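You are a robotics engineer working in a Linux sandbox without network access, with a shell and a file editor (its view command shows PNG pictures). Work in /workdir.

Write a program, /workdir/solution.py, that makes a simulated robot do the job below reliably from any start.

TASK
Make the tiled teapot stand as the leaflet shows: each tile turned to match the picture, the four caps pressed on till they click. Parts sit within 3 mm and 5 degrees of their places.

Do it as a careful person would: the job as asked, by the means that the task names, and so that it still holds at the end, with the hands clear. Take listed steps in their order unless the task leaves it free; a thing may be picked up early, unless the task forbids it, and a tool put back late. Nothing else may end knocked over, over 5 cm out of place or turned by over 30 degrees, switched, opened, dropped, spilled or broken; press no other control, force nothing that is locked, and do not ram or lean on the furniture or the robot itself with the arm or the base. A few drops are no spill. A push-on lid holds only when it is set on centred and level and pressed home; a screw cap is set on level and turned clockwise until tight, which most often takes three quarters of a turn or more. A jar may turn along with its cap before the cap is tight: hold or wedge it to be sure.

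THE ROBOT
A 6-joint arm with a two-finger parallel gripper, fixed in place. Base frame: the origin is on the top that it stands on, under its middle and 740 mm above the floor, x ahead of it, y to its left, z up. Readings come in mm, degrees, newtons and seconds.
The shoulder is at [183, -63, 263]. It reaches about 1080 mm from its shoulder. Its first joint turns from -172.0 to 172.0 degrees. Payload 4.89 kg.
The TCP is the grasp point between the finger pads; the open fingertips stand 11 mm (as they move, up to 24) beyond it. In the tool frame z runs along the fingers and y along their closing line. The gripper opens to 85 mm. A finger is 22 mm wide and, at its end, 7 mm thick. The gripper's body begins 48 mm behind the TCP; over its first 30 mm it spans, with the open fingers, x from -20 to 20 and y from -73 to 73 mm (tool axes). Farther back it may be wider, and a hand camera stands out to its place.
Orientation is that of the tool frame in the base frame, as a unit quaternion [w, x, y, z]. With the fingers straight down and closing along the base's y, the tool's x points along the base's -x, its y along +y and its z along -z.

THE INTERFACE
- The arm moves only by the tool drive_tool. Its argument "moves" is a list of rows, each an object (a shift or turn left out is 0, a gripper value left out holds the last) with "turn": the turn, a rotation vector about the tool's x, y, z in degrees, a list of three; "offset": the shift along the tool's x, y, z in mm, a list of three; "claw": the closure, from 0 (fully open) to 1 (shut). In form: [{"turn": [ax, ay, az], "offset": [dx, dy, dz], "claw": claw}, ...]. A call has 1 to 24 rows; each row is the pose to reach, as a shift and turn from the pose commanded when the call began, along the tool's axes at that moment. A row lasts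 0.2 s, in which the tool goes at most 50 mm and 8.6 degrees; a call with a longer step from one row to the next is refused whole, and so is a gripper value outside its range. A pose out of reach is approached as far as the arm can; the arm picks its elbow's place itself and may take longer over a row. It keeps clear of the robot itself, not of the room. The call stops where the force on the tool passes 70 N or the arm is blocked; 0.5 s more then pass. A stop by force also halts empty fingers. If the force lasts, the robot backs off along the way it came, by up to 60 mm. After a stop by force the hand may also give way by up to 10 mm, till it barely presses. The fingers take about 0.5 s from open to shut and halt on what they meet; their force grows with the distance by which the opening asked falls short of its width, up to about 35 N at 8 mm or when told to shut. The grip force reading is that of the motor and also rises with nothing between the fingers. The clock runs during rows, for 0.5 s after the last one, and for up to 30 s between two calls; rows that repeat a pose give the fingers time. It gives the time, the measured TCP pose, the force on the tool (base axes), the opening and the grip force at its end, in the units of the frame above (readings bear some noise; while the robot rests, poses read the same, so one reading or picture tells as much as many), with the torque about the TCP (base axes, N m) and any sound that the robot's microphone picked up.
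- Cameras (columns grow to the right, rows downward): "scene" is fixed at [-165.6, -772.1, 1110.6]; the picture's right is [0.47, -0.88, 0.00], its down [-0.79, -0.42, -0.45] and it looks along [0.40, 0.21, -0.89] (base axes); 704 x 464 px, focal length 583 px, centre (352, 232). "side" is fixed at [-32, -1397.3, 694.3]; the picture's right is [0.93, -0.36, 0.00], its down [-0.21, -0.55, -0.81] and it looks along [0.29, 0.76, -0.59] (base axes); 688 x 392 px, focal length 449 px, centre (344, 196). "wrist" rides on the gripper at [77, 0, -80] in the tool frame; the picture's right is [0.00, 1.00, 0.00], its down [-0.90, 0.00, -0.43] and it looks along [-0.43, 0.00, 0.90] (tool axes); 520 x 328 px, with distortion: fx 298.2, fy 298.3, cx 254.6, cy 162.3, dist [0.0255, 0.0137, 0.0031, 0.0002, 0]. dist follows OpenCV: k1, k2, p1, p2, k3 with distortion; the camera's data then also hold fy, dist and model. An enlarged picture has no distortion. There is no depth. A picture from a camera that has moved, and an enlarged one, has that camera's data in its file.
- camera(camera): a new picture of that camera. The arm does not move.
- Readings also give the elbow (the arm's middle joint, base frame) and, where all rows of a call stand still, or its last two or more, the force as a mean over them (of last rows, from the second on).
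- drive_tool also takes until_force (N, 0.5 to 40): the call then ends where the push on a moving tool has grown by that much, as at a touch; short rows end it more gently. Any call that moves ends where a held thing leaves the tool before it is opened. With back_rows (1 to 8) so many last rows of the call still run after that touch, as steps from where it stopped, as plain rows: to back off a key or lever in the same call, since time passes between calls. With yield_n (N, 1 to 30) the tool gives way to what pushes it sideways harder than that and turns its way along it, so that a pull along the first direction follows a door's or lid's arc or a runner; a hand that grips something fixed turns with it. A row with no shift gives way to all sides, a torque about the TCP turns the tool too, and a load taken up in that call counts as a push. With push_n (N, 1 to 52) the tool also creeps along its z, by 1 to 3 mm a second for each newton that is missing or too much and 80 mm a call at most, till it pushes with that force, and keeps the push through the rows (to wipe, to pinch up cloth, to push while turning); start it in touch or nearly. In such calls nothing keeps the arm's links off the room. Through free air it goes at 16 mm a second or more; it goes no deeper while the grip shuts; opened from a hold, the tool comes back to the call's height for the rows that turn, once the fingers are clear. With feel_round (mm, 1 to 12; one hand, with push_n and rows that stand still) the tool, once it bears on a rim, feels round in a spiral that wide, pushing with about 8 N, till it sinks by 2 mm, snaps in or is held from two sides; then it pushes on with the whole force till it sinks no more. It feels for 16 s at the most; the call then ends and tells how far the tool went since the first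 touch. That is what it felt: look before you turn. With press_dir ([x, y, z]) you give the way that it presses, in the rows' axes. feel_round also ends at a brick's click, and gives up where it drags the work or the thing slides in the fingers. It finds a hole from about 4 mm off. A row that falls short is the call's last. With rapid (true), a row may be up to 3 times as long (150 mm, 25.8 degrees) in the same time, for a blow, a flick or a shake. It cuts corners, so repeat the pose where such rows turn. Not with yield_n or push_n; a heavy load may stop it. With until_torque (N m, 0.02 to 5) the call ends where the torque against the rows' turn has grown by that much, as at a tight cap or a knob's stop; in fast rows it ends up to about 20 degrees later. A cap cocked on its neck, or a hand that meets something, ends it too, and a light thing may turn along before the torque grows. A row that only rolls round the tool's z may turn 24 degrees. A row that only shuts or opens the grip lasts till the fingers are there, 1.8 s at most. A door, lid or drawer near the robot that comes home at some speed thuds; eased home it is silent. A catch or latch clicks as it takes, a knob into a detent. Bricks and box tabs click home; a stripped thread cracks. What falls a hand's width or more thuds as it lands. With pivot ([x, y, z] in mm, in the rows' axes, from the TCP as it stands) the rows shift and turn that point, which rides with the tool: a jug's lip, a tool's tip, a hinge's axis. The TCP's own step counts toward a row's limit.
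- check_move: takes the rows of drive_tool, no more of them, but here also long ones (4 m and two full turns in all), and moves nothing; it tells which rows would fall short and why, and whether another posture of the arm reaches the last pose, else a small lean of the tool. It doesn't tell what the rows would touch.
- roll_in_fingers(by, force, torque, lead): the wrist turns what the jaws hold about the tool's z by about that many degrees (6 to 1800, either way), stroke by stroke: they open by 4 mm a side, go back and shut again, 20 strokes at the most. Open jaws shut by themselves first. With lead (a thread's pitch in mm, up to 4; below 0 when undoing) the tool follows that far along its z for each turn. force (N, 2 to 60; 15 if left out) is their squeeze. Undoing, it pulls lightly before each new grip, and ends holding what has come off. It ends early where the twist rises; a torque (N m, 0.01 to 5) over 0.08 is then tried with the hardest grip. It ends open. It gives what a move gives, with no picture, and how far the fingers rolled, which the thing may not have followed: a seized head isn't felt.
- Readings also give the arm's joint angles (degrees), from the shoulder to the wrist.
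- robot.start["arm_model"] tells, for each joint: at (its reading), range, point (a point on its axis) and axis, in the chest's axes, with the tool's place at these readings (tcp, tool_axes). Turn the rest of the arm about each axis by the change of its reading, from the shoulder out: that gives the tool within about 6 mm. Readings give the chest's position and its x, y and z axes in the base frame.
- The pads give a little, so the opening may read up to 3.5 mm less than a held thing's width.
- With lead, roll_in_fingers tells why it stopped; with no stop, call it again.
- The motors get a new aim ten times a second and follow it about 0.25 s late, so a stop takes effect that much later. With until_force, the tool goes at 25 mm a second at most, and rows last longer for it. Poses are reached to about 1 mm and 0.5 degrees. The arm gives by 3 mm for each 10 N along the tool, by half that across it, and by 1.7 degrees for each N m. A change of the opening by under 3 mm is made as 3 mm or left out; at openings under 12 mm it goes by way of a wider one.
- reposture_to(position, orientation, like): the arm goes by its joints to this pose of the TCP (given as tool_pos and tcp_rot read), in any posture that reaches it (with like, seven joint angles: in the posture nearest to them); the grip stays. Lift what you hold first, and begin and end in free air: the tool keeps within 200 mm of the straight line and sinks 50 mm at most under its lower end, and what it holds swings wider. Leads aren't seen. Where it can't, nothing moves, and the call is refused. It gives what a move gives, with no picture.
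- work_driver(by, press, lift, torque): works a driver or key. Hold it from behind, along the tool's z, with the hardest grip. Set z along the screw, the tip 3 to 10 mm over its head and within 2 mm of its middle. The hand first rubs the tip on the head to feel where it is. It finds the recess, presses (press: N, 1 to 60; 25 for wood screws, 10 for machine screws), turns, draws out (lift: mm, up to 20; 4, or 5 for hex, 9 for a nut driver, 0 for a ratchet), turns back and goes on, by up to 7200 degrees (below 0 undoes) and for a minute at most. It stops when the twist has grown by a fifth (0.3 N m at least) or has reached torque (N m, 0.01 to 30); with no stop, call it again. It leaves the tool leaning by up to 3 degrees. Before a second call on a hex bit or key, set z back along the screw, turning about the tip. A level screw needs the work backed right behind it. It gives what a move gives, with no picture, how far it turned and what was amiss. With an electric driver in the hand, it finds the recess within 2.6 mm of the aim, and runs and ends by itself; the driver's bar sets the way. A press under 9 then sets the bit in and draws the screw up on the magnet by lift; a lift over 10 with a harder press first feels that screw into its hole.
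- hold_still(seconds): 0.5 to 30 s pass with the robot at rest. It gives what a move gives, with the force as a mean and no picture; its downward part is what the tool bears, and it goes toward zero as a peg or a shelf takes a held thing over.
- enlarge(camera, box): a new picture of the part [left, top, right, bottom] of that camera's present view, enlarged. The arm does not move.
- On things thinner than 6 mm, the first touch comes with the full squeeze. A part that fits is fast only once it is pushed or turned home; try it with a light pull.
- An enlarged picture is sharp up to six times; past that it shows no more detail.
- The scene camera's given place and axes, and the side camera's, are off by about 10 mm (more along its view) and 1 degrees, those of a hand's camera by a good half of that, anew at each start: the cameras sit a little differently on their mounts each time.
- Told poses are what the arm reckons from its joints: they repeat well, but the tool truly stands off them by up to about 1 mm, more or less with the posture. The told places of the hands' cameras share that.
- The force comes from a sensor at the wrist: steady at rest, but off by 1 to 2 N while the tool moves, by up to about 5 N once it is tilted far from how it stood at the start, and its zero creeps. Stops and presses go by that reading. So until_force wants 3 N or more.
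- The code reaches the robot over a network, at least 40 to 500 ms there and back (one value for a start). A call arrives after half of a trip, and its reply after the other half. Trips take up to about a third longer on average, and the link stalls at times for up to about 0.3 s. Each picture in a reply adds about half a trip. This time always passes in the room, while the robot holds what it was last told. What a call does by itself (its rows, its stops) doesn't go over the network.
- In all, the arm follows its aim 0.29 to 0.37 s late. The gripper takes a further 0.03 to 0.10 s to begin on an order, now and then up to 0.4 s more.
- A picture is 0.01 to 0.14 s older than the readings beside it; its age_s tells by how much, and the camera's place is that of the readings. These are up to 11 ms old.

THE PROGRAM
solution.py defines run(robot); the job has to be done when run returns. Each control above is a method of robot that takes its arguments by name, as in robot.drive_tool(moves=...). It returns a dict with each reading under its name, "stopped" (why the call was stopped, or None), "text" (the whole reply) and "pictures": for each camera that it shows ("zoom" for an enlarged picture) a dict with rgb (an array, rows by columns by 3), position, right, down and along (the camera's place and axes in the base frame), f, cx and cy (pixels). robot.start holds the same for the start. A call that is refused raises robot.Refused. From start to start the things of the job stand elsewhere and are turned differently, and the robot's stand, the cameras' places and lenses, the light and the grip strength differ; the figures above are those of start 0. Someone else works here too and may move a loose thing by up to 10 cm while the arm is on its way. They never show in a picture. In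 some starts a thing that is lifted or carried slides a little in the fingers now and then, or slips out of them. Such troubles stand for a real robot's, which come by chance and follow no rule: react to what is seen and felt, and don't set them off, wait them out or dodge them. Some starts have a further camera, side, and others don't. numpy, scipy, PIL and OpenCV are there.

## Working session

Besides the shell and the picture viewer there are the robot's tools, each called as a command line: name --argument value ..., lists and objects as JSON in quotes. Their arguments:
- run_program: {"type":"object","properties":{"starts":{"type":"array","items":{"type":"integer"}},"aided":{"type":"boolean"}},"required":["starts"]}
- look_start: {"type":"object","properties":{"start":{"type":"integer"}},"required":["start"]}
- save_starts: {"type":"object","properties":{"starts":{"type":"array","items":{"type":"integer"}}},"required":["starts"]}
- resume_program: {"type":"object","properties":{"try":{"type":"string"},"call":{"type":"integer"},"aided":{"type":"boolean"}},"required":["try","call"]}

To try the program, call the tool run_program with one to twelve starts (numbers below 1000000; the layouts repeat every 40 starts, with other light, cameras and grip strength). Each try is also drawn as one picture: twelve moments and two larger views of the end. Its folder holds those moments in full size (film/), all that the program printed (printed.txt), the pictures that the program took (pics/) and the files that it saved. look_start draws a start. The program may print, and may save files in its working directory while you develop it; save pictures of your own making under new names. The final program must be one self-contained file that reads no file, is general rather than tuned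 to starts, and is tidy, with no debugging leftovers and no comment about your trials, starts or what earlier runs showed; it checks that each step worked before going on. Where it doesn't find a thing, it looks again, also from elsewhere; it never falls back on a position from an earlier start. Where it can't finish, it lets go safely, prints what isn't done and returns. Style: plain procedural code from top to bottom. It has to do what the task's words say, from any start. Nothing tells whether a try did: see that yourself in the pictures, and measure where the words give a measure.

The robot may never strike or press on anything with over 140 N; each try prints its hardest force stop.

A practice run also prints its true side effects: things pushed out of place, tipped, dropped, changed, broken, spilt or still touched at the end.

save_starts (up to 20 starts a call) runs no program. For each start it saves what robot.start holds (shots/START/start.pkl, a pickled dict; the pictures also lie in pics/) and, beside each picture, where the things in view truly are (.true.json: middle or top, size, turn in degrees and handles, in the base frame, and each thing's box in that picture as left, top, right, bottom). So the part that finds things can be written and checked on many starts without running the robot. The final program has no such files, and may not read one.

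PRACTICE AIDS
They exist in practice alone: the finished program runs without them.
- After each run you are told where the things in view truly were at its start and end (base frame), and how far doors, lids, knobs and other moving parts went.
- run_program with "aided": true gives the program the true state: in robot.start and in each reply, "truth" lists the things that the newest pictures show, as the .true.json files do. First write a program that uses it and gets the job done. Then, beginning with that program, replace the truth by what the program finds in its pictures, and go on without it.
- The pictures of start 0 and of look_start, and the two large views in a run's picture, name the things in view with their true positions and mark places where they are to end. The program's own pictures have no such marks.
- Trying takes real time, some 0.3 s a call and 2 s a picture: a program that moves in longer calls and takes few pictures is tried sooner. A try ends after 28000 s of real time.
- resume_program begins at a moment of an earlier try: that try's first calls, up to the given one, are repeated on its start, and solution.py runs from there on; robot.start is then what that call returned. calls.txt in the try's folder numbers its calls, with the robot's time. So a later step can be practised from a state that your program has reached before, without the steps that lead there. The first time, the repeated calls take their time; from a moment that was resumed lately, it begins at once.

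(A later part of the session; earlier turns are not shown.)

```bash
cd /workdir && cmp solution.py tmp/final_063.py && echo same && wc -l solution.py && python lint.py 2>&1 | cut -c1-200 | tail -5; ls | head -50
```

```text
same
1924 solution.py
[]
['arm.adrift', 'arm.aim', 'arm.angles', 'arm.camera_fix', 'arm.camera_mount', 'arm.chest', 'arm.clicks', 'arm.held', 'arm.hub', 'arm.lens', 'arm.model', 'arm.pictures', 'arm.reply', 'arm.robot', 'arm.
["# Weights on log(red, green, blue) by which a material's edge makes a step of at least 1."]
__pycache__
ba.py
ba2.py
build.sh
ed.py
ends.py
fake.py
lg
lib0.py
lint.py
mont.py
off.py
pics
pm.py
rect.py
runs
shotmont.py
shots
show.py
solution.py
src
start0
survey.py
t1.py
t10.py
t11.py
t12.py
t13.py
t14.py
t15.py
t16.py
t17.py
t18.py
t19.py
t20.py
t21.py
t22.py
t5.py
t6.py
t7.py
t8.py
t9.py
tilefit.py
tmp
```

```bash
cd /workdir && grep -n -i -E "truth|debug|start [0-9]|trial|earlier run|open\(|imwrite|pickle|\.save|DEV|TODO" solution.py | cut -c1-160; echo ---; grep -n "print(" solution.py | cut -c1-160; echo ---; sed -n 1,140p solution.py
```

```text
---
1909:        print(f"Not done: taking the hand away, as {trouble}.")
1921:            print(f"A step failed: {trouble}.")
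1924:    print("Not done: " + ", ".join(missing or ["the last check"]) if busy else "The stand is finished.")
---
"""Assembles the tiled teapot stand in the leaflet's order.

The two lower rails go onto the base's pins, then come the nine tiles, the two upper
rails and the four caps. Each part is found and measured with the hand camera, turned
over on the bare table if need be, lowered into its place by touch, and checked there:
a tile by sight, a rail by touch and sight, a cap by its click.

Lengths are in mm and angles in degrees. A pose is a 4 x 4 matrix, in the robot's
base frame unless it is said to be in another one.
"""
import re
from functools import lru_cache
from itertools import product, takewhile
from types import SimpleNamespace

import cv2
import numpy as np
from scipy.ndimage import gaussian_filter1d
from scipy.spatial.transform import Rotation

OPEN = 85.0                # the gripper's widest opening
FINGER_HALF = 11.0         # half a finger's width
TRAVEL_Z = 90.0            # height of the TCP at which a held part clears the stand
SURVEY_Z = 330.0           # height of the TCP at which the hand clears the leaflet
POST = (-110.0, -135.0)    # where the mast on the robot's pedestal stands
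COLUMN = 72.0              # the radius of the robot's foot
BASE_TOP, BOARD_TOP = 14.0, 9.0
PIN_AT, TILE_PITCH = 82.0, 48.0
LEAFLET_LEAN = 30.0
UP = np.array([0.0, 0.0, 1.0])

arm = SimpleNamespace()    # the robot, its last readings and its calibration
room = SimpleNamespace()   # what has been seen on the table


class Trouble(Exception):
    """A step did not work out."""


# ---------------------------------------------------------------- geometry

def pose(x=0.0, y=0.0, z=0.0, rx=0.0, ry=0.0, rz=0.0):
    """The pose with this shift and this rotation vector."""
    T = np.eye(4)
    T[:3, :3] = cv2.Rodrigues(np.radians([float(rx), float(ry), float(rz)]))[0]
    T[:3, 3] = x, y, z
    return T


def numbers(T):
    """The shift and rotation vector of a pose."""
    return np.r_[T[:3, 3], Rotation.from_matrix(T[:3, :3]).as_rotvec(degrees=True)]


def inv(T):
    return np.linalg.inv(T)


def apply(T, points):
    return np.asarray(points, float) @ T[:3, :3].T + T[:3, 3]


def length(v):
    return np.linalg.norm(v, axis=-1)


def unit(v):
    return v / (length(v)[..., None] + 1e-12)


def wrap(angle, period=360.0):
    return (angle + period / 2) % period - period / 2


def bearing(v):
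    return np.degrees(np.arctan2(v[1], v[0]))


def heading(T):
    """Where the x axis of a pose points, seen from above."""
    return bearing(T[:2, 0])


def tilt(T):
    """The angle between the z axis of a pose and straight up."""
    return np.degrees(np.arccos(np.clip(T[2, 2], -1, 1)))


def apart(A, B):
    """The distance between two poses, seen from above."""
    return length(A[:2, 3] - B[:2, 3])


def downward(place, yaw, lean=(0, 0, 0)):
    """The tool pose with the fingers down and the camera towards yaw, then leant over."""
    return pose(*place, *lean) @ pose(rz=yaw) @ pose(rx=180)


def yaw_and_lean(T):
    """The yaw and lean with which downward gives a tool pose."""
    lean = unit(np.cross(T[:3, 2], UP)) * (180 - tilt(T))
    return heading(pose(0, 0, 0, *-lean) @ T), lean


def at_height(T, z):
    return pose(z=z - T[2, 3]) @ T


def box_corners(low, high):
    return np.array(list(product(*zip(low, high))), float)


def box_distance(points, low, high):
    """How far points lie outside a box; below zero inside it."""
    beyond = np.maximum(np.subtract(low, points), np.subtract(points, high))
    return length(np.maximum(beyond, 0)) + np.minimum(beyond.max(-1), 0)


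# ---------------------------------------------------------------- the arm's shape

def tip_reach(width):
    """How far the fingertips stand beyond the TCP at this opening."""
    return np.sqrt(57.15 ** 2 - (width / 2 - 5.7) ** 2) - 32.95


def arm_frames(angles):
    """A point on each joint's axis, the axes and the tool pose at these joint angles."""
    model = arm.model
    T, points, axes = pose(*arm.chest), [], []
    for point, axis, turn in zip(model["point"], model["axis"], angles - model["at"]):
        points.append(apply(T, point))
        axes.append(T[:3, :3] @ axis)
        step = pose(0, 0, 0, *(axis * turn))
        step[:3, 3] = point - step[:3, :3] @ point
        T = T @ step
    tool = pose(*model["tcp"])
    tool[:3, :3] = model["tool_axes"].T
    return np.array(points), np.array(axes), T @ tool
```

```bash
cd /workdir && sed -n 1640,1924p solution.py
```

```text
                move(pose(*0.8 * unit((home - room.base)[:2, 3])) @ arm.aim)
            release()
            return
        move(pose(z=12) @ arm.aim, step=6)
    raise Trouble(f"the {place.kind} does not go into its place")


def fingertips_to(point, yaws):
    """Brings the shut fingertips to a point in the base's frame, as upright as the arm can."""
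    point = apply(room.base, point)
    axes = np.cross(UP, [unit(to_easy_reach(point)), -room.leaflet[:3, 0]])
    yaws = sorted(heading(room.base) + np.array(yaws), key=lambda yaw: abs(wrap(yaw - present_yaw())))
    for lean, axis, skew, yaw in product((0, 4, 8, 13, 19), axes, (0, 10, -10), yaws):
        T = downward(point + 0.14 * lean * UP, yaw + skew, lean * axis) @ pose(z=-tip_reach(0))
        if travel(T, 0, [pose(z=-20) @ T]):
            return
    raise Trouble("the fingertips cannot get to the stand")


def measure_placed(place, views, astray=0):
    """The pose in the base's frame at which the views show the part in a place, or that far astray of it; or None."""
    slack = (5, 5, 0.2, 1, 1, 4) if place.kind in TILES else (0.3, 0.1, 0.1, 0, 0, 0.05)
    shifts = disc(0, 0, astray)[::6] if astray else np.unique(np.linspace(0, place.entry[:2], 3), axis=0)
    guesses = [room.base @ pose(*shift) @ place.pose for shift in shifts]
    T, quality = max((measure(place.kind, T, views, 4, slack) for T in guesses), key=lambda fit: fit[1])
    if quality > (0.6 if place.kind in TILES else 0.45):
        return inv(room.base) @ T
    return measure_placed(place, views, astray + 6) if place.kind in TILES and astray < 12 else None


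def look_at_placed(place):
    """Looks closely at the tile or rail in a place. Returns its pose in the base's frame, or None."""
    home = room.base @ place.pose
    yaw = present_yaw() if place.kind in TILES else bearing((home - room.base)[:2, 3])
    for turn in (0, 50, -50):
        if look_at(home[:3, 3], 190, yaws_near(yaw + turn)):
            view = take_view(shell(place.kind, home), 18)
            seen = measure_placed(place, [view if place.kind in TILES else without_fitted(view)])
            if seen is not None:
                return seen
    return None


def sticks_out(place, seen):
    """The directions in which a tile is in the way of an upper rail or a tile that is still to come."""
    ways = []
    for other in room.places if place.kind in TILES else ():
        x, y = (other.pose - place.pose)[:2, 3].round()
        rail, tile = other.kind == "rail" and 0 < abs(x) < 50, abs(x) + abs(y) == TILE_PITCH
        if other.seen is None and (rail or tile):
            way = np.sign((x, 0, 0) if x else (0, y, 0))
            if ((shell(place.kind, seen) - place.pose[:3, 3]) @ way).max() > (24.7 if rail else 26 if x else 25):
                ways.append(way)
    return ways


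def sits_well(place, seen):
    """Whether a part seen like this is near enough to its place and leaves room for its neighbours."""
    if seen is None or sticks_out(place, seen):
        return False
    off = numbers(inv(place.pose) @ seen)
    return length(off[:3]) < 2.4 and length(off[3:]) < 4


def nudge(start, way, distance, force):
    """Lowers the shut fingertips to a point in the base's frame, and pushes sideways from there."""
    fingertips_to(start + 19 * UP, bearing(way) + np.array([0, 180]))
    if feel_towards(pose(z=-19) @ arm.aim, step=4) > 2:
        raise Trouble("the fingertips met something on the stand")
    way = room.base[:3, :3] @ way
    feel_towards(pose(*distance * way) @ arm.aim, force, force / 3)
    move(pose(*-4 * way) @ arm.aim, pose(*25 * UP - 4 * way) @ arm.aim)


def draw_base_out():
    """Draws the base outward by its farthest pin if the nearest one is too close to the robot for the hand."""
    near, _, _, far = sorted((place for place in room.places if place.kind == "cap"),
                             key=lambda place: reach_of(apply(room.base, place.pose[:3, 3])))
    lack, way = 175 - reach_of(apply(room.base, near.pose[:3, 3])), unit((far.pose - near.pose)[:3, 3])
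    if lack > 25:
        take_side(far)
        nudge(far.pose[:3, 3] - (FINGER_HALF + 11) * way - 5 * UP, way, 8 + min(lack, 45), 20)
        raise Trouble("the base stood too close to the robot, and has to be found anew")


def push_tile_in(place, seen, extra):
    """Pushes a tile, from the side on which it sticks out, up to its place."""
    out = sticks_out(place, seen)[0]
    start = seen[:3, 3] * (1, 1, 0) + (TILE_HALF + FINGER_HALF + 3) * out + (BASE_TOP + 5) * UP
    nudge(start, -out, (seen - place.pose)[:3, 3] @ out + 2.8 + extra, 8)


def press_rail(place):
    """Presses a rail down, end by end, till both ends are felt to be at their height.

    An end that bears on a shoulder of its joint is pushed outward and rubbed lengthwise, by turns.
    """
    heights, out = [np.inf], unit(place.pose[:3, 3] * (1, 1, 0))
    for vigour, end in product((0, 1.3, 0, 2.2, 0, 2.2, 0), (-1, 1)):
        point = apply(place.pose, (55 * end, 0, 0))
        fingertips_to(point + 36 * UP, heading(place.pose) + np.array([0, 180]))
        heights.append(feel_towards(pose(z=-36) @ arm.aim, 10, 3) - half_size("rail")[2])
        if heights[-1] > 3 and vigour:
            way = -2.75 * end * (room.base @ place.pose)[:3, 0] - 4 * UP
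            move(pose(z=-3 * vigour) @ arm.aim, pose(*vigour * way) @ arm.aim, step=1)
        move(pose(z=25) @ arm.aim)
        if heights[-1] < -5:
            raise Trouble("the rail is not felt in its place")
        if heights[-1] > 3 and not vigour:
            nudge(point - (FINGER_HALF + 13) * out + 8 * UP, out, 7, 3)
        if np.abs(heights[-2:]).max() < 1.6:
            return
    raise Trouble("the rail does not lie flat in its place")


def press_cap(place):
    """Presses a cap down on its pin, harder and harder, till it has clicked."""
    for _ in range(2):
        fingertips_to(place.pose[:3, 3] + 22 * UP, range(0, 360, 45))
        if not 3.8 < feel_towards(pose(z=-22) @ arm.aim, 4) < 12:
            raise Trouble("the cap is not felt on its pin")
        for force in (30, 42, 52):
            push_down(force)
            if arm.clicks:
                break
        move(pose(z=45) @ arm.aim, step=10)
        if arm.clicks:
            return
    raise Trouble("the cap does not click")


def settle(place):
    """Brings the part that is in a place fully home, and makes sure that it is."""
    place.seen = None
    add_hint(place.kind, room.base @ place.pose, 3)
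    if place.kind == "cap":
        press_cap(place)
    if place.kind == "rail":
        press_rail(place)
        check_base()
    for attempt in range(5):
        seen = place.pose if place.kind == "cap" else look_at_placed(place)
        if sits_well(place, seen):
            place.seen = seen
            room.hints = [hint for hint in room.hints if apart(hint.pose, room.base @ seen) > 10]
            return
        if seen is None or not sticks_out(place, seen):
            break
        push_tile_in(place, seen, 0.3 * attempt)
    raise Trouble(f"the {place.kind} does not sit in its place")


def review(littered):
    """Looks over the tiles, and settles any that have shifted, the outermost first.

    On a littered stand, a tile may be hidden.
    """
    check_base()
    views = [take_view(shell("base", room.base)) for yaw in square_yaw() + np.array([0, 180])
             if look_at(apply(room.base, 27 * UP), 250, yaws_near(yaw))]
    astray = []
    for place in (place for place in room.places if place.kind in TILES):
        seen = measure_placed(place, views)
        if seen is not None:
            place.seen = seen
        if place.seen is not None and not sits_well(place, seen) and (seen is not None or not littered):
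            astray.append(place)
    for place in sorted(astray, key=lambda place: not sticks_out(place, place.seen)):
        settle(place)


# ---------------------------------------------------------------- the job

def new_place(kind, T, symmetry, lift, closing=None, entry=(0, 0, 0)):
    """A part's place in the base's frame, with where the part has been seen once it is fitted.

    A part is let go of at its place plus entry, after coming straight down by lift.
    closing is the axis along which there is room for the fingers.
    """
    return SimpleNamespace(kind=kind, pose=T, symmetry=symmetry, lift=lift, closing=closing,
                           entry=np.array(entry, float), seen=None)


def leaflet_places():
    """The parts' places in the leaflet's order."""
    rail_z, tile_z, cap_z = BASE_TOP + 7, BASE_TOP + TILE_THICK / 2, BASE_TOP + 14 + CAP_HALF
    for y in (-PIN_AT, PIN_AT):
        yield new_place("rail", pose(0, y, rail_z), 180, 27)
    yield new_place("flower tile", pose(z=tile_z), 90, 18)
    for turn, out in ((90, 0), (270, 0), (0, 1), (180, -1)):
        yield new_place("border tile", pose(rz=turn) @ pose(TILE_PITCH, 0, tile_z), 360, 18, abs(out), (3 * out, 0, 0))
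    for turn, out in ((0, 1), (90, -1), (180, -1), (270, 1)):
        corner = pose(rz=turn) @ pose(TILE_PITCH, TILE_PITCH, tile_z)
        yield new_place("corner tile", corner, 360, 18, 0, (18 * out, 0, 0))
    for x in (-PIN_AT, PIN_AT):
        yield new_place("rail", pose(x, 0, rail_z, rz=90) @ pose(rx=180), 180, 14, entry=(0, 0, 6.5))
    for turn in range(0, 360, 90):
        yield new_place("cap", pose(rz=turn) @ pose(PIN_AT, PIN_AT, cap_z), 15, 15.5)


def begin(robot):
    """Takes in the first readings. The scene camera is aimed at the middle of the work area."""
    start = robot.start
    arm.robot, arm.chest, arm.held = robot, start["chest position"], None
    arm.model = {name: np.array(value, float) for name, value in start["arm_model"].items()}
    arm.hub, arm.side, arm.clicks, arm.adrift = arm.model["point"][0][:2], 1, 0, False
    note(start)
    arm.aim, arm.camera_fix = arm.tool, np.eye(4)
    arm.lens = as_view(start["pictures"]["wrist"])
    arm.camera_mount, arm.pictures = inv(arm.tool) @ arm.lens.told, 1
    eye, along = (np.array(start["pictures"]["scene"][key]) for key in ("position", "along"))
    room.middle = eye - along * eye[2] / along[2]
    room.leaflet, room.base, room.known, room.surveys = None, None, False, 0
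    room.hints, room.bad_grips, room.used_spots = [], [], []
    room.places = list(leaflet_places())
    room.turned_up = new_place("face-down tile", pose(rx=180), 90, 0)      # how a tile on its face has to end


def let_go():
    """Ends a step that went wrong with an empty hand."""
    if arm.held:
        note(arm.robot.hold_still(seconds=1))
        if arm.width > arm.held.width - 5:
            set_down()
        else:
            fallen = at_height(arm.tool @ arm.held.grip, 10)
            add_hint(arm.held.kind, fallen, 3)
            if arm.held.kind in TILES:
                add_hint("face-down tile", fallen, 1)
            arm.held = None


def next_place():
    return next((place for place in room.places if place.seen is None), None)


def next_step(failures):
    """Does the next thing that the leaflet asks for. Returns False when nothing is left."""
    let_go()
    if not room.known:
        views = survey()
        find_base_and_leaflet(views)
        calibrate()
        room.leaflet = measure("leaflet", room.leaflet, views, 16, LEVEL, fine=8)[0]
        draw_base_out()
        gather_hints(views)
        room.known = True
    place = next_place()
    if failures % 3 == 2 and place is not None:
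        clear_stand(dict.fromkeys((place.kind, "rail", "face-down tile")))
    if failures > 1 or place is None or place.entry[2]:     # the tiles have to be right before an upper rail goes on
        review(littered=failures > 0 and place is not None)
        place = next_place()
    if place is not None:
        take_side(place)
        if fetch(place):
            put_in(place)
        settle(place)
        arm.clicks, room.surveys, room.bad_grips, room.used_spots = 0, 0, [], []
    return place is not None


def withdraw(start):
    """Takes the empty hand well clear of the stand."""
    try:
        let_go()
        if not travel(start, OPEN):
            look_at(room.middle, 430, yaws_near(present_yaw()))
    except (Trouble, arm.robot.Refused) as trouble:
        print(f"Not done: taking the hand away, as {trouble}.")


def run(robot):
    """Works through the leaflet. A step that fails is begun anew from what can be seen."""
    begin(robot)
    start, failures, busy = arm.tool, 0, True
    while busy and failures < 14 and room.surveys < 12:
        try:
            busy, failures = next_step(failures), 0
        except (Trouble, robot.Refused) as trouble:
            failures += 1
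            print(f"A step failed: {trouble}.")
    withdraw(start)
    missing = [place.kind for place in room.places if place.seen is None]
    print("Not done: " + ", ".join(missing or ["the last check"]) if busy else "The stand is finished.")
```

run_program --starts '[402,405,406,410,413,419,422,425,429,431,434,437]' --aided false

```text
start 402: the program ran to its end; ended at 1772 s after 1025 calls; force stops 0; side effects: none; picture: runs/063_start402/film.png
truly, at the start (base frame, mm): slate base middle [343.0, -537.0, 18.0], turned -92.0 degrees; flower tile middle [351.0, -330.0, 16.0], turned 88.0 degrees; border tile middle [220.0, -174.0, 16.0], turned -2.0 degrees; corner tile middle [444.0, -245.0, 16.0], turned -69.0 degrees; border tile middle [301.0, -153.0, 16.0], turned -142.0 degrees; corner tile middle [223.0, -282.0, 16.0], turned -179.0 degrees; border tile middle [426.0, -393.0, 15.0], turned -82.0 degrees; corner tile middle [310.0, -260.0, 16.0], turned 88.0 degrees; border tile middle [443.0, -167.0, 16.0], turned 74.0 degrees; corner tile middle [220.0, -346.0, 16.0], turned -178.0 degrees; frame rail middle [270.0, -830.0, 16.0], turned -87.0 degrees; frame rail middle [333.0, -900.0, 16.0], turned 102.0 degrees; frame rail middle [379.0, -824.0, 16.0], turned -87.0 degrees; frame rail middle [431.0, -822.0, 16.0], turned -87.0 degrees; corner cap middle [116.0, -771.0, 6.0], turned 168.0 degrees; corner cap middle [120.0, -820.0, 6.0], turned 111.0 degrees
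truly, at the end (base frame, mm): 
A step failed: the border tile did not come up cleanly.
A step failed: the fingers missed the rail.
A step failed: the arm stopped on its way: stopped in row 8: the held thing left the tool; the commanded pose is now the measured one.
The stand is finished.

start 405: the program ran to its end; ended at 1514 s after 1061 calls; force stops 0; side effects: none; picture: runs/063_start405/film.png
truly, at the start (base frame, mm): slate base middle [412.0, 89.0, 18.0], turned -38.0 degrees; flower tile middle [267.0, 218.0, 16.0], turned 17.0 degrees; border tile middle [66.0, 245.0, 16.0], turned 43.0 degrees; corner tile middle [258.0, 325.0, 16.0], turned -119.0 degrees; border tile middle [91.0, 344.0, 13.0], turned 131.0 degrees; corner tile middle [127.0, 184.0, 16.0], turned 47.0 degrees; border tile middle [367.0, 265.0, 16.0], turned -136.0 degrees; corner tile middle [156.0, 305.0, 16.0], turned -82.0 degrees; border tile middle [194.0, 372.0, 16.0], turned -43.0 degrees; corner tile middle [188.0, 123.0, 16.0], turned -133.0 degrees; frame rail middle [572.0, -200.0, 16.0], turned -44.0 degrees; frame rail middle [608.0, -162.0, 16.0], turned -44.0 degrees; frame rail middle [648.0, -122.0, 16.0], turned -44.0 degrees; frame rail middle [685.0, -84.0, 16.0], turned -44.0 degrees; corner cap middle [453.0, -152.0, 15.0], turned 81.0 degrees; corner cap middle [424.0, -287.0, 6.0], turned 130.0 degrees
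truly, at the end (base frame, mm): slate base middle [412.0, 89.0, 18.0], turned -38.0 degrees; flower tile middle [412.0, 89.0, 21.0], turned 52.0 degrees; border tile middle [374.0, 119.0, 21.0], turned -128.0 degrees; corner tile middle [403.0, 157.0, 21.0], turned -128.0 degrees; border tile middle [382.0, 51.0, 21.0], turned -38.0 degrees; corner tile middle [420.0, 21.0, 21.0], turned 52.0 degrees; border tile middle [441.0, 127.0, 21.0], turned 142.0 degrees; corner tile middle [344.0, 80.0, 21.0], turned -38.0 degrees; border tile middle [449.0, 59.0, 21.0], turned 52.0 degrees; corner tile middle [479.0, 97.0, 21.0], turned 142.0 degrees; frame rail middle [347.0, 139.0, 21.0], turned -128.0 degrees; frame rail middle [476.0, 38.0, 21.0], turned -128.0 degrees; frame rail middle [462.0, 154.0, 21.0], turned -38.0 degrees; frame rail middle [361.0, 24.0, 21.0], turned -38.0 degrees; corner cap middle [527.0, 103.0, 35.0], turned -17.0 degrees; corner cap middle [426.0, -26.0, 35.0], turned -29.0 degrees
The stand is finished.

start 406: the program ran to its end; ended at 1373 s after 901 calls; force stops 0; side effects: none; picture: runs/063_start406/film.png
truly, at the start (base frame, mm): slate base middle [291.0, -573.0, 18.0], turned -90.0 degrees; flower tile middle [265.0, -398.0, 14.0], turned 54.0 degrees; border tile middle [170.0, -174.0, 16.0], turned -2.0 degrees; corner tile middle [350.0, -260.0, 16.0], turned -92.0 degrees; border tile middle [315.0, -185.0, 16.0], turned -174.0 degrees; corner tile middle [170.0, -260.0, 16.0], turned 2.0 degrees; border tile middle [364.0, -325.0, 16.0], turned -93.0 degrees; corner tile middle [265.0, -314.0, 16.0], turned 54.0 degrees; border tile middle [406.0, -179.0, 14.0], turned 126.0 degrees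; corner tile middle [170.0, -346.0, 16.0], turned -178.0 degrees; frame rail middle [213.0, -854.0, 16.0], turned -89.0 degrees; frame rail middle [265.0, -853.0, 16.0], turned -89.0 degrees; frame rail middle [322.0, -852.0, 16.0], turned -89.0 degrees; frame rail middle [374.0, -852.0, 16.0], turned -89.0 degrees; corner cap middle [79.0, -748.0, 6.0], turned 149.0 degrees; corner cap middle [27.0, -810.0, 6.0], turned 101.0 degrees
truly, at the end (base frame, mm): slate base middle [291.0, -572.0, 18.0], turned -90.0 degrees; flower tile middle [292.0, -573.0, 21.0], turned 90.0 degrees; border tile middle [340.0, -573.0, 21.0], turned 90.0 degrees; corner tile middle [244.0, -524.0, 21.0], turned -90.0 degrees; border tile middle [291.0, -621.0, 21.0], turned 0.0 degrees; corner tile middle [339.0, -621.0, 21.0], turned 90.0 degrees; border tile middle [244.0, -572.0, 21.0], turned -90.0 degrees; corner tile middle [340.0, -525.0, 21.0], turned 180.0 degrees; border tile middle [292.0, -525.0, 21.0], turned 180.0 degrees; corner tile middle [243.0, -621.0, 21.0], turned 0.0 degrees; frame rail middle [292.0, -490.0, 21.0], turned 180.0 degrees; frame rail middle [291.0, -654.0, 21.0], turned 180.0 degrees; frame rail middle [374.0, -573.0, 21.0], turned -90.0 degrees; frame rail middle [210.0, -571.0, 21.0], turned 90.0 degrees; corner cap middle [210.0, -490.0, 35.0], turned 59.0 degrees; corner cap middle [374.0, -491.0, 35.0], turned 100.0 degrees
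A step failed: the rail is no longer where it was seen.
The stand is finished.

start 410: the program ran to its end; ended at 1336 s after 946 calls; force stops 0; side effects: none; picture: runs/063_start410/film.png
truly, at the start (base frame, mm): slate base middle [341.0, -518.0, 18.0], turned -79.0 degrees; flower tile middle [254.0, -347.0, 14.0], turned -17.0 degrees; border tile middle [220.0, -124.0, 16.0], turned -2.0 degrees; corner tile middle [400.0, -211.0, 16.0], turned -92.0 degrees; border tile middle [310.0, -125.0, 16.0], turned -86.0 degrees; corner tile middle [220.0, -210.0, 16.0], turned 2.0 degrees; border tile middle [332.0, -330.0, 16.0], turned 78.0 degrees; corner tile middle [407.0, -297.0, 16.0], turned -119.0 degrees; border tile middle [428.0, -91.0, 16.0], turned -117.0 degrees; corner tile middle [108.0, -338.0, 7.0], turned 179.0 degrees; frame rail middle [261.0, -906.0, 16.0], turned -83.0 degrees; frame rail middle [312.0, -821.0, 16.0], turned -94.0 degrees; frame rail middle [369.0, -825.0, 16.0], turned -94.0 degrees; frame rail middle [421.0, -829.0, 16.0], turned -94.0 degrees; corner cap middle [256.0, -762.0, 15.0], turned -17.0 degrees; corner cap middle [112.0, -821.0, 6.0], turned 63.0 degrees
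truly, at the end (base frame, mm): slate base middle [341.0, -518.0, 18.0], turned -79.0 degrees; flower tile middle [341.0, -519.0, 21.0], turned 11.0 degrees; border tile middle [293.0, -527.0, 21.0], turned -79.0 degrees; corner tile middle [303.0, -575.0, 21.0], turned 11.0 degrees; border tile middle [332.0, -471.0, 21.0], turned -169.0 degrees; corner tile middle [379.0, -461.0, 21.0], turned -169.0 degrees; border tile middle [388.0, -509.0, 21.0], turned 101.0 degrees; corner tile middle [397.0, -557.0, 21.0], turned 101.0 degrees; border tile middle [350.0, -566.0, 21.0], turned 11.0 degrees; corner tile middle [284.0, -480.0, 21.0], turned -79.0 degrees; frame rail middle [356.0, -599.0, 21.0], turned -169.0 degrees; frame rail middle [324.0, -437.0, 21.0], turned 11.0 degrees; frame rail middle [421.0, -502.0, 21.0], turned -79.0 degrees; frame rail middle [260.0, -533.0, 21.0], turned 101.0 degrees; corner cap middle [276.0, -614.0, 35.0], turned 9.0 degrees; corner cap middle [244.0, -453.0, 35.0], turned -16.0 degrees
A step failed: the arm did not get there: stopped in row 8: the held thing left the tool; the commanded pose is now the measured one.
A step failed: the arm stopped on its way: stopped in row 6: the held thing left the tool; the commanded pose is now the measured one.
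The stand is finished.

start 413: the program ran to its end; ended at 1157 s after 868 calls; force stops 0; side effects: none; picture: runs/063_start413/film.png
truly, at the start (base frame, mm): slate base middle [285.0, -522.0, 18.0], turned -95.0 degrees; flower tile middle [316.0, -327.0, 16.0], turned 78.0 degrees; border tile middle [220.0, -174.0, 16.0], turned -2.0 degrees; corner tile middle [377.0, -175.0, 16.0], turned 92.0 degrees; border tile middle [303.0, -226.0, 16.0], turned -1.0 degrees; corner tile middle [220.0, -260.0, 16.0], turned 2.0 degrees; border tile middle [454.0, -388.0, 14.0], turned -81.0 degrees; corner tile middle [408.0, -274.0, 16.0], turned -178.0 degrees; border tile middle [456.0, -169.0, 14.0], turned 37.0 degrees; corner tile middle [220.0, -346.0, 16.0], turned -178.0 degrees; frame rail middle [260.0, -840.0, 16.0], turned -90.0 degrees; frame rail middle [312.0, -840.0, 16.0], turned -90.0 degrees; frame rail middle [369.0, -840.0, 16.0], turned -90.0 degrees; frame rail middle [421.0, -840.0, 16.0], turned -90.0 degrees; corner cap middle [91.0, -740.0, 6.0], turned -134.0 degrees; corner cap middle [216.0, -959.0, 15.0], turned -64.0 degrees
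truly, at the end (base frame, mm): 
The stand is finished.

start 419: the program ran to its end; ended at 1386 s after 956 calls; force stops 0; side effects: none; picture: runs/063_start419/film.png
truly, at the start (base frame, mm): slate base middle [342.0, -571.0, 18.0], turned -103.0 degrees; flower tile middle [310.0, -346.0, 16.0], turned -87.0 degrees; border tile middle [220.0, -174.0, 16.0], turned -2.0 degrees; corner tile middle [456.0, -248.0, 14.0], turned -99.0 degrees; border tile middle [313.0, -161.0, 16.0], turned 96.0 degrees; corner tile middle [220.0, -260.0, 16.0], turned 2.0 degrees; border tile middle [403.0, -362.0, 16.0], turned -80.0 degrees; corner tile middle [349.0, -267.0, 16.0], turned 148.0 degrees; border tile middle [417.0, -138.0, 16.0], turned -102.0 degrees; corner tile middle [220.0, -346.0, 16.0], turned -178.0 degrees; frame rail middle [277.0, -878.0, 16.0], turned -89.0 degrees; frame rail middle [312.0, -840.0, 16.0], turned -90.0 degrees; frame rail middle [369.0, -840.0, 16.0], turned -90.0 degrees; frame rail middle [421.0, -840.0, 16.0], turned -90.0 degrees; corner cap middle [115.0, -778.0, 6.0], turned -98.0 degrees; corner cap middle [178.0, -966.0, 15.0], turned -89.0 degrees
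truly, at the end (base frame, mm): 
A step failed: the arm stopped on its way: stopped in row 7: the held thing left the tool; the commanded pose is now the measured one.
A step failed: the arm stopped on its way: stopped in row 7: the held thing left the tool; the commanded pose is now the measured one.
A step failed: the arm did not get there: stopped in row 10: the held thing left the tool; the commanded pose is now the measured one.
The stand is finished.

start 422: the program ran to its end; ended at 1455 s after 982 calls; force stops 0; side effects: none; picture: runs/063_start422/film.png
truly, at the start (base frame, mm): slate base middle [335.0, 79.0, 18.0], turned -36.0 degrees; flower tile middle [189.0, 282.0, 16.0], turned -121.0 degrees; border tile middle [-4.0, 315.0, 16.0], turned 43.0 degrees; corner tile middle [222.0, 378.0, 16.0], turned 131.0 degrees; border tile middle [44.0, 369.0, 16.0], turned -165.0 degrees; corner tile middle [57.0, 255.0, 16.0], turned 47.0 degrees; border tile middle [271.0, 316.0, 16.0], turned 56.0 degrees; corner tile middle [90.0, 316.0, 16.0], turned 135.0 degrees; border tile middle [76.0, 470.0, 14.0], turned -111.0 degrees; corner tile middle [133.0, 190.0, 16.0], turned 136.0 degrees; frame rail middle [517.0, -125.0, 16.0], turned -41.0 degrees; frame rail middle [551.0, -86.0, 16.0], turned -41.0 degrees; frame rail middle [588.0, -43.0, 16.0], turned -41.0 degrees; frame rail middle [623.0, -4.0, 16.0], turned -41.0 degrees; corner cap middle [349.0, -122.0, 6.0], turned -167.0 degrees; corner cap middle [437.0, -242.0, 6.0], turned 55.0 degrees
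truly, at the end (base frame, mm): 
The stand is finished.

start 425: the program ran to its end; ended at 1435 s after 1079 calls; force stops 0; side effects: none; picture: runs/063_start425/film.png
truly, at the start (base frame, mm): slate base middle [334.0, -495.0, 18.0], turned -95.0 degrees; flower tile middle [316.0, -317.0, 16.0], turned -174.0 degrees; border tile middle [220.0, -124.0, 16.0], turned -2.0 degrees; corner tile middle [400.0, -210.0, 16.0], turned -92.0 degrees; border tile middle [327.0, -147.0, 16.0], turned 92.0 degrees; corner tile middle [220.0, -210.0, 16.0], turned 2.0 degrees; border tile middle [397.0, -338.0, 16.0], turned -25.0 degrees; corner tile middle [310.0, -210.0, 16.0], turned 88.0 degrees; border tile middle [459.0, -108.0, 14.0], turned -47.0 degrees; corner tile middle [238.0, -275.0, 16.0], turned 85.0 degrees; frame rail middle [373.0, -925.0, 16.0], turned 8.0 degrees; frame rail middle [361.0, -686.0, 16.0], turned 0.0 degrees; frame rail middle [386.0, -801.0, 16.0], turned -89.0 degrees; frame rail middle [438.0, -800.0, 16.0], turned -89.0 degrees; corner cap middle [199.0, -677.0, 15.0], turned -117.0 degrees; corner cap middle [61.0, -754.0, 6.0], turned -144.0 degrees
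truly, at the end (base frame, mm): 
A step failed: the rail is out of the hand's reach.
A step failed: the fingers met something on their way round the border tile.
A step failed: the arm did not get there: stopped in row 10: the held thing left the tool; the commanded pose is now the measured one.
The stand is finished.

start 429: the program ran to its end; ended at 1628 s after 1139 calls; force stops 0; side effects: none; picture: runs/063_start429/film.png
truly, at the start (base frame, mm): slate base middle [332.0, 70.0, 18.0], turned -38.0 degrees; flower tile middle [197.0, 236.0, 16.0], turned -102.0 degrees; border tile middle [0.0, 317.0, 16.0], turned 41.0 degrees; corner tile middle [190.0, 378.0, 16.0], turned -49.0 degrees; border tile middle [64.0, 406.0, 16.0], turned -46.0 degrees; corner tile middle [60.0, 254.0, 16.0], turned 45.0 degrees; border tile middle [241.0, 331.0, 16.0], turned 124.0 degrees; corner tile middle [106.0, 319.0, 16.0], turned -71.0 degrees; border tile middle [133.0, 495.0, 16.0], turned 102.0 degrees; corner tile middle [147.0, 175.0, 16.0], turned 121.0 degrees; frame rail middle [495.0, -127.0, 16.0], turned -45.0 degrees; frame rail middle [578.0, -145.0, 16.0], turned -49.0 degrees; frame rail middle [572.0, -50.0, 16.0], turned -45.0 degrees; frame rail middle [609.0, -13.0, 16.0], turned -45.0 degrees; corner cap middle [281.0, -169.0, 6.0], turned 171.0 degrees; corner cap middle [504.0, -322.0, 6.0], turned 124.0 degrees
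truly, at the end (base frame, mm): 
A step failed: the arm did not get there: out of reach.
The stand is finished.

start 431: the program ran to its end; ended at 1448 s after 871 calls; force stops 0; side effects: none; picture: runs/063_start431/film.png
truly, at the start (base frame, mm): slate base middle [305.0, -514.0, 18.0], turned -76.0 degrees; flower tile middle [331.0, -327.0, 16.0], turned -114.0 degrees; border tile middle [220.0, -124.0, 16.0], turned -2.0 degrees; corner tile middle [400.0, -210.0, 16.0], turned -92.0 degrees; border tile middle [310.0, -124.0, 16.0], turned -86.0 degrees; corner tile middle [220.0, -210.0, 16.0], turned 2.0 degrees; border tile middle [400.0, -296.0, 16.0], turned 177.0 degrees; corner tile middle [315.0, -218.0, 16.0], turned 76.0 degrees; border tile middle [454.0, -78.0, 14.0], turned -150.0 degrees; corner tile middle [220.0, -296.0, 16.0], turned -178.0 degrees; frame rail middle [267.0, -798.0, 16.0], turned -91.0 degrees; frame rail middle [319.0, -800.0, 16.0], turned -91.0 degrees; frame rail middle [376.0, -801.0, 16.0], turned -91.0 degrees; frame rail middle [428.0, -802.0, 16.0], turned -91.0 degrees; corner cap middle [116.0, -675.0, 6.0], turned 87.0 degrees; corner cap middle [122.0, -848.0, 6.0], turned -158.0 degrees
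truly, at the end (base frame, mm): slate base middle [305.0, -514.0, 18.0], turned -76.0 degrees; flower tile middle [305.0, -515.0, 21.0], turned -76.0 degrees; border tile middle [258.0, -527.0, 21.0], turned -76.0 degrees; corner tile middle [340.0, -456.0, 21.0], turned -166.0 degrees; border tile middle [294.0, -468.0, 21.0], turned -166.0 degrees; corner tile middle [247.0, -480.0, 21.0], turned -76.0 degrees; border tile middle [318.0, -562.0, 21.0], turned 14.0 degrees; corner tile middle [364.0, -550.0, 21.0], turned 104.0 degrees; border tile middle [352.0, -503.0, 21.0], turned 104.0 degrees; corner tile middle [271.0, -574.0, 21.0], turned 14.0 degrees; frame rail middle [285.0, -435.0, 21.0], turned -166.0 degrees; frame rail middle [326.0, -594.0, 21.0], turned -166.0 degrees; frame rail middle [385.0, -494.0, 21.0], turned -76.0 degrees; frame rail middle [226.0, -535.0, 21.0], turned -75.0 degrees; corner cap middle [246.0, -614.0, 35.0], turned -49.0 degrees; corner cap middle [205.0, -455.0, 35.0], turned 127.0 degrees
A step failed: the corner tile is no longer where it was seen.
The stand is finished.

start 434: the program ran to its end; ended at 2531 s after 1508 calls; force stops 0; side effects: none; picture: runs/063_start434/film.png
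truly, at the start (base frame, mm): slate base middle [390.0, 35.0, 18.0], turned -72.0 degrees; flower tile middle [271.0, 190.0, 16.0], turned -147.0 degrees; border tile middle [59.0, 260.0, 16.0], turned 41.0 degrees; corner tile middle [291.0, 352.0, 15.0], turned -149.0 degrees; border tile middle [100.0, 342.0, 16.0], turned -171.0 degrees; corner tile middle [118.0, 197.0, 16.0], turned 45.0 degrees; border tile middle [308.0, 259.0, 16.0], turned -140.0 degrees; corner tile middle [204.0, 221.0, 16.0], turned 34.0 degrees; border tile middle [168.0, 422.0, 16.0], turned -112.0 degrees; corner tile middle [177.0, 135.0, 16.0], turned -135.0 degrees; frame rail middle [582.0, -154.0, 16.0], turned -77.0 degrees; frame rail middle [744.0, -189.0, 16.0], turned 42.0 degrees; frame rail middle [657.0, -108.0, 16.0], turned -49.0 degrees; frame rail middle [696.0, -74.0, 16.0], turned -49.0 degrees; corner cap middle [468.0, -187.0, 15.0], turned 35.0 degrees; corner cap middle [627.0, -339.0, 6.0], turned -4.0 degrees
truly, at the end (base frame, mm): slate base middle [390.0, 35.0, 18.0], turned -72.0 degrees; flower tile middle [390.0, 35.0, 21.0], turned -162.0 degrees; border tile middle [344.0, 20.0, 21.0], turned -71.0 degrees; corner tile middle [328.0, 66.0, 21.0], turned -72.0 degrees; border tile middle [374.0, 81.0, 21.0], turned -162.0 degrees; corner tile middle [420.0, 96.0, 21.0], turned -162.0 degrees; border tile middle [405.0, -11.0, 21.0], turned 18.0 degrees; corner tile middle [450.0, 4.0, 21.0], turned 108.0 degrees; border tile middle [436.0, 50.0, 21.0], turned 108.0 degrees; corner tile middle [359.0, -26.0, 21.0], turned 18.0 degrees; frame rail middle [364.0, 113.0, 21.0], turned -162.0 degrees; frame rail middle [416.0, -43.0, 21.0], turned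 -162.0 degrees; frame rail middle [468.0, 61.0, 21.0], turned -72.0 degrees; frame rail middle [312.0, 9.0, 21.0], turned -72.0 degrees; corner cap middle [286.0, 87.0, 35.0], turned -110.0 degrees; corner cap middle [493.0, -17.0, 35.0], turned 138.0 degrees
A step failed: the arm stopped on its way: stopped in row 8: the held thing left the tool; the commanded pose is now the measured one.
A step failed: the arm stopped on its way: stopped in row 6: the held thing left the tool; the commanded pose is now the measured one.
A step failed: the arm did not get there: stopped in row 6: the held thing left the tool; the commanded pose is now the measured one.
A step failed: the arm stopped on its way: stopped in row 11: the held thing left the tool; the commanded pose is now the measured one.
The stand is finished.

start 437: the program ran to its end; ended at 1149 s after 807 calls; force stops 0; side effects: none; picture: runs/063_start437/film.png
truly, at the start (base frame, mm): slate base middle [299.0, -568.0, 18.0], turned -97.0 degrees; flower tile middle [295.0, -334.0, 16.0], turned -32.0 degrees; border tile middle [220.0, -174.0, 16.0], turned -2.0 degrees; corner tile middle [437.0, -249.0, 16.0], turned 45.0 degrees; border tile middle [317.0, -143.0, 16.0], turned 129.0 degrees; corner tile middle [220.0, -260.0, 16.0], turned 2.0 degrees; border tile middle [447.0, -399.0, 14.0], turned 42.0 degrees; corner tile middle [290.0, -244.0, 16.0], turned -106.0 degrees; border tile middle [400.0, -174.0, 16.0], turned -88.0 degrees; corner tile middle [220.0, -346.0, 16.0], turned -178.0 degrees; frame rail middle [273.0, -834.0, 16.0], turned -87.0 degrees; frame rail middle [325.0, -831.0, 16.0], turned -87.0 degrees; frame rail middle [382.0, -828.0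, 16.0], turned -87.0 degrees; frame rail middle [434.0, -825.0, 16.0], turned -87.0 degrees; corner cap middle [182.0, -775.0, 15.0], turned 2.0 degrees; corner cap middle [-23.0, -848.0, 6.0], turned 83.0 degrees
truly, at the end (base frame, mm): 
The stand is finished.
```

```bash
cd /workdir && cat ends.py; ls runs/063_start402 runs/063_start402/film | head -40; for r in runs/063_start*; do echo $r clicks: $(grep -c -i "click" $r/calls.txt); done; head -5 runs/063_start402/calls.txt | cut -c1-300
```

```text
import sys,glob,cv2,numpy as np,pickle
ims=[]
for r in sys.argv[1:]:
    d=glob.glob(f'runs/{r}')[0]
    P=sorted(glob.glob(d+'/pics/*zoom*.png'),key=lambda p:int(p.split('/')[-1].split('_')[0]))
    try: im=cv2.imdecode(pickle.load(open(d+'/shots.pkl','rb'))[-1]['jpg'],1)
    except Exception: im=cv2.imread(P[-1]); print(r,len(P),P[-1])
    im=cv2.resize(im,(520,328)); cv2.putText(im,r,(5,18),0,0.6,(0,0,255),2); ims.append(im)
while len(ims)%3: ims.append(ims[0]*0)
cv2.imwrite('tmp/a.png',np.vstack([np.hstack(ims[i:i+3]) for i in range(0,len(ims),3)]))
runs/063_start402:
calls.txt
film
film.png
pics
printed.txt
solution.py

runs/063_start402/film:
00_0s.png
01_54s.png
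02_100s.png
03_165s.png
04_264s.png
05_409s.png
06_626s.png
07_813s.png
08_1001s.png
09_1172s.png
10_1453s.png
11_1772s.png
runs/063_start402 clicks: 0
runs/063_start405 clicks: 0
runs/063_start406 clicks: 0
runs/063_start410 clicks: 0
runs/063_start413 clicks: 0
runs/063_start419 clicks: 0
runs/063_start422 clicks: 0
runs/063_start425 clicks: 0
runs/063_start429 clicks: 0
runs/063_start431 clicks: 0
runs/063_start434 clicks: 0
runs/063_start437 clicks: 0
1 0.2 s check_move
2 4.5 s drive_tool
3 4.8 s enlarge
4 5.4 s check_move
5 11.3 s drive_tool
```

View /workdir/runs/063_start402/film.png

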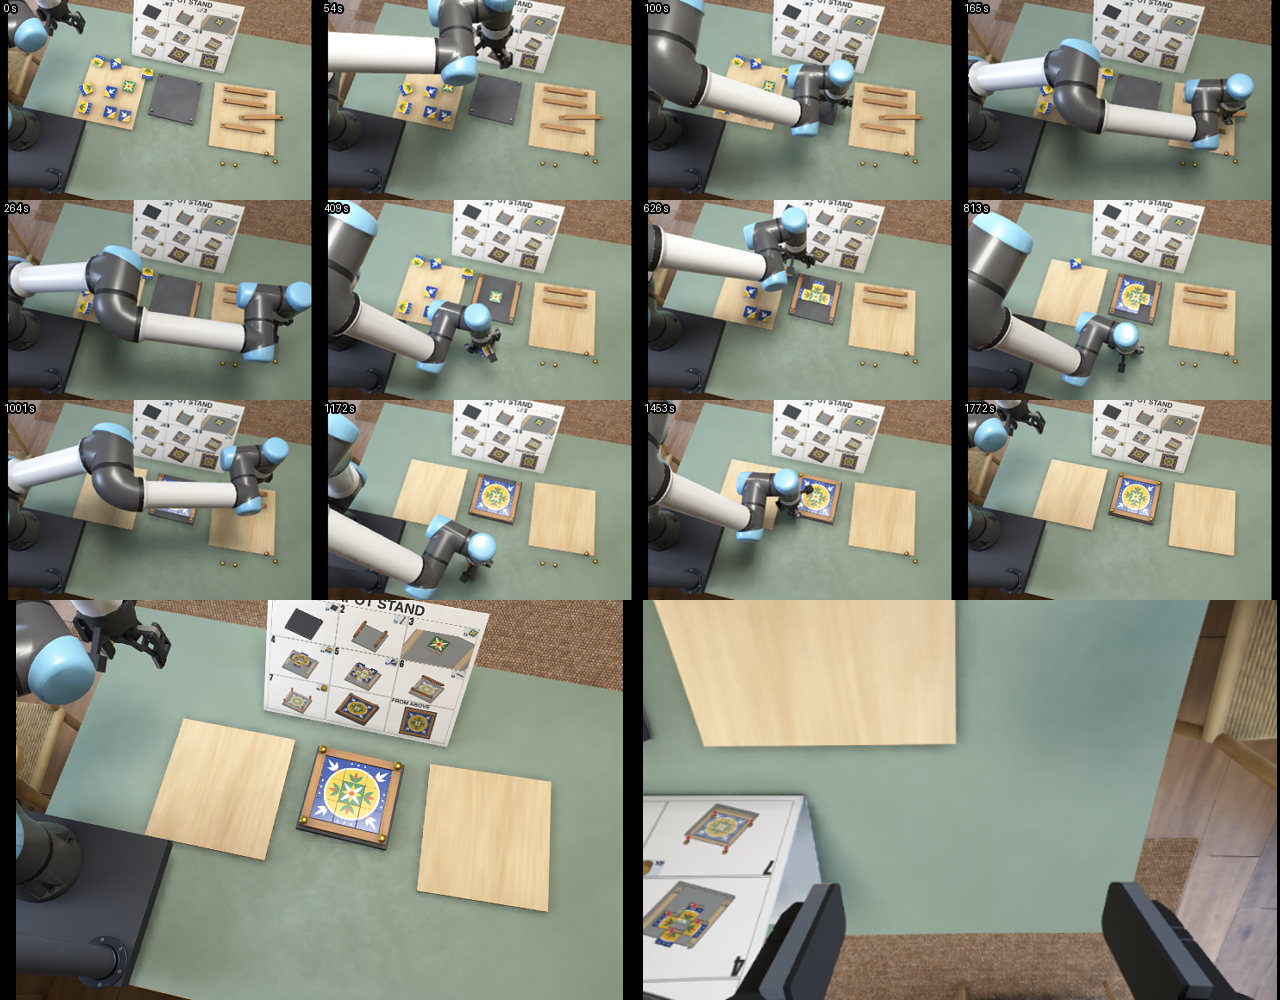

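```bash
cd /workdir && python ends.py $(cd runs; ls -d 063_start*) | cut -c1-100; cat off.py | head -60; ls runs/063_start402/pics | tail -8
```

```text
063_start402 239 runs/063_start402/pics/1087_zoom.png
063_start405 233 runs/063_start405/pics/1118_zoom.png
063_start406 215 runs/063_start406/pics/956_zoom.png
063_start410 219 runs/063_start410/pics/1002_zoom.png
063_start413 211 runs/063_start413/pics/920_zoom.png
063_start419 217 runs/063_start419/pics/1013_zoom.png
063_start422 204 runs/063_start422/pics/1038_zoom.png
063_start425 273 runs/063_start425/pics/1134_zoom.png
063_start429 234 runs/063_start429/pics/1200_zoom.png
063_start431 202 runs/063_start431/pics/928_zoom.png
063_start434 358 runs/063_start434/pics/1577_zoom.png
063_start437 188 runs/063_start437/pics/861_zoom.png
"""offline helpers"""
import os,glob,pickle,sys,time
os.environ["OFFLINE"]="1"
for f in sorted(glob.glob('/workdir/src/[0-9]_*.py'))+['/workdir/src/dev.py']: exec(compile(open(f).read(),f,'exec'),globals())
from mont import mont
np.set_printoptions(precision=2,suppress=True,linewidth=200)
arm.clicks=0; arm.camera_fix=np.eye(4); room.leaflet=None
def load(run,n=None):
    S=pickle.load(open(sorted(glob.glob('/workdir/runs/'+run+'/shots.pkl'))[0],'rb')); V=[]
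    for s in (S[:n] if not isinstance(n,list) else [S[i] for i in n]):
        if 'rgb' not in s: s['rgb']=cv2.imdecode(s['jpg'],1)[:,:,::-1]
        arm.camera_fix=s['fix'] if s.get('fix') is not None else np.eye(4); arm.tool=s['T']; arm.width=s.get('width',s.get('grip',85))
        v=as_view(s); v.tag=s.get('tag'); v.truth=s.get('truth'); v.T=s['T']; v.fix=s.get('fix'); v.width=arm.width; v.extra=s.get('extra'); V.append(v)
    return V
def bgr(v,shade=True):
    im=v.rgb[:,:,::-1].astype(np.uint8).copy()
    if shade:
        c,_=cv2.findContours(v.clear,cv2.RETR_LIST,cv2.CHAIN_APPROX_SIMPLE); cv2.drawContours(im,c,-1,(255,255,0),1)
    return im
def draw(im,kind,T,v,col=(255,0,255),found=False):
    e=visible_edges(kind,T,v)
    for p in project(v,apply(T,e[:,:3]))[0]:
        if 0<=p[0]<im.shape[1]-1 and 0<=p[1]<im.shape[0]-1: im[int(round(p[1])),int(round(p[0]))]=col
    if found:
        E=find_edges(e,T,v,0.6); m=edge_misses([E],T,np.zeros(12))
        for p,n,r in zip(E.pixels,E.outward,m): cv2.line(im,tuple(p.round().astype(int)),tuple((p-n*np.clip(r,-.6,.6)*40).round().astype(int)),(0,0,255) if abs(r)>.3 else (0,255,0),1)
    return im
def truepose(t):
    k=t['name']; k={'frame rail':'rail','corner cap':'cap','slate base':'base'}.get(k,k)
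    y=t.get('yaw',0)-{'border tile':90,'corner tile':180}.get(k,0); c=list(t['centre'])
    if k=='base': c[2]=0
    return k,pose(*c,rz=y)@pose(rx=180 if t['tilt']>150 else 0)
def restore(run,call=None):
    S=pickle.load(open(f'/workdir/runs/{run}/states.pkl','rb')); a,r=pickle.loads(S[call or max(S)])
    vars(arm).update(a); vars(room).update(r); arm.hub=arm.model["point"][0][:2]; arm.side=a.get("side",1); room.bad_grips=[]; room.used_spots=[]; return sorted(S)
def load_pics(run,ids):
    import json
    V=[]
    for i in ids:
        f=f'/workdir/runs/{run}/pics/{i:03d}_zoom'; s=json.load(open(f+'.json')); s['rgb']=cv2.imread(f+'.png')[:,:,::-1]
        axes=np.transpose([s["right"],s["down"],s["along"]]); arm.tool=pose(*s["position"],*Rotation.from_matrix(axes).as_rotvec(degrees=True))@inv(arm.camera_mount)
        v=as_view(s); v.T=arm.tool; V.append(v)
    return V
def pic_ids(run): return sorted(int(p.split('/')[-1].split('_')[0]) for p in glob.glob(f'/workdir/runs/{run}/pics/*_zoom.png'))
980_zoom.json
980_zoom.png
985_zoom.json
985_zoom.png
988_zoom.json
988_zoom.png
991_zoom.json
991_zoom.png
```

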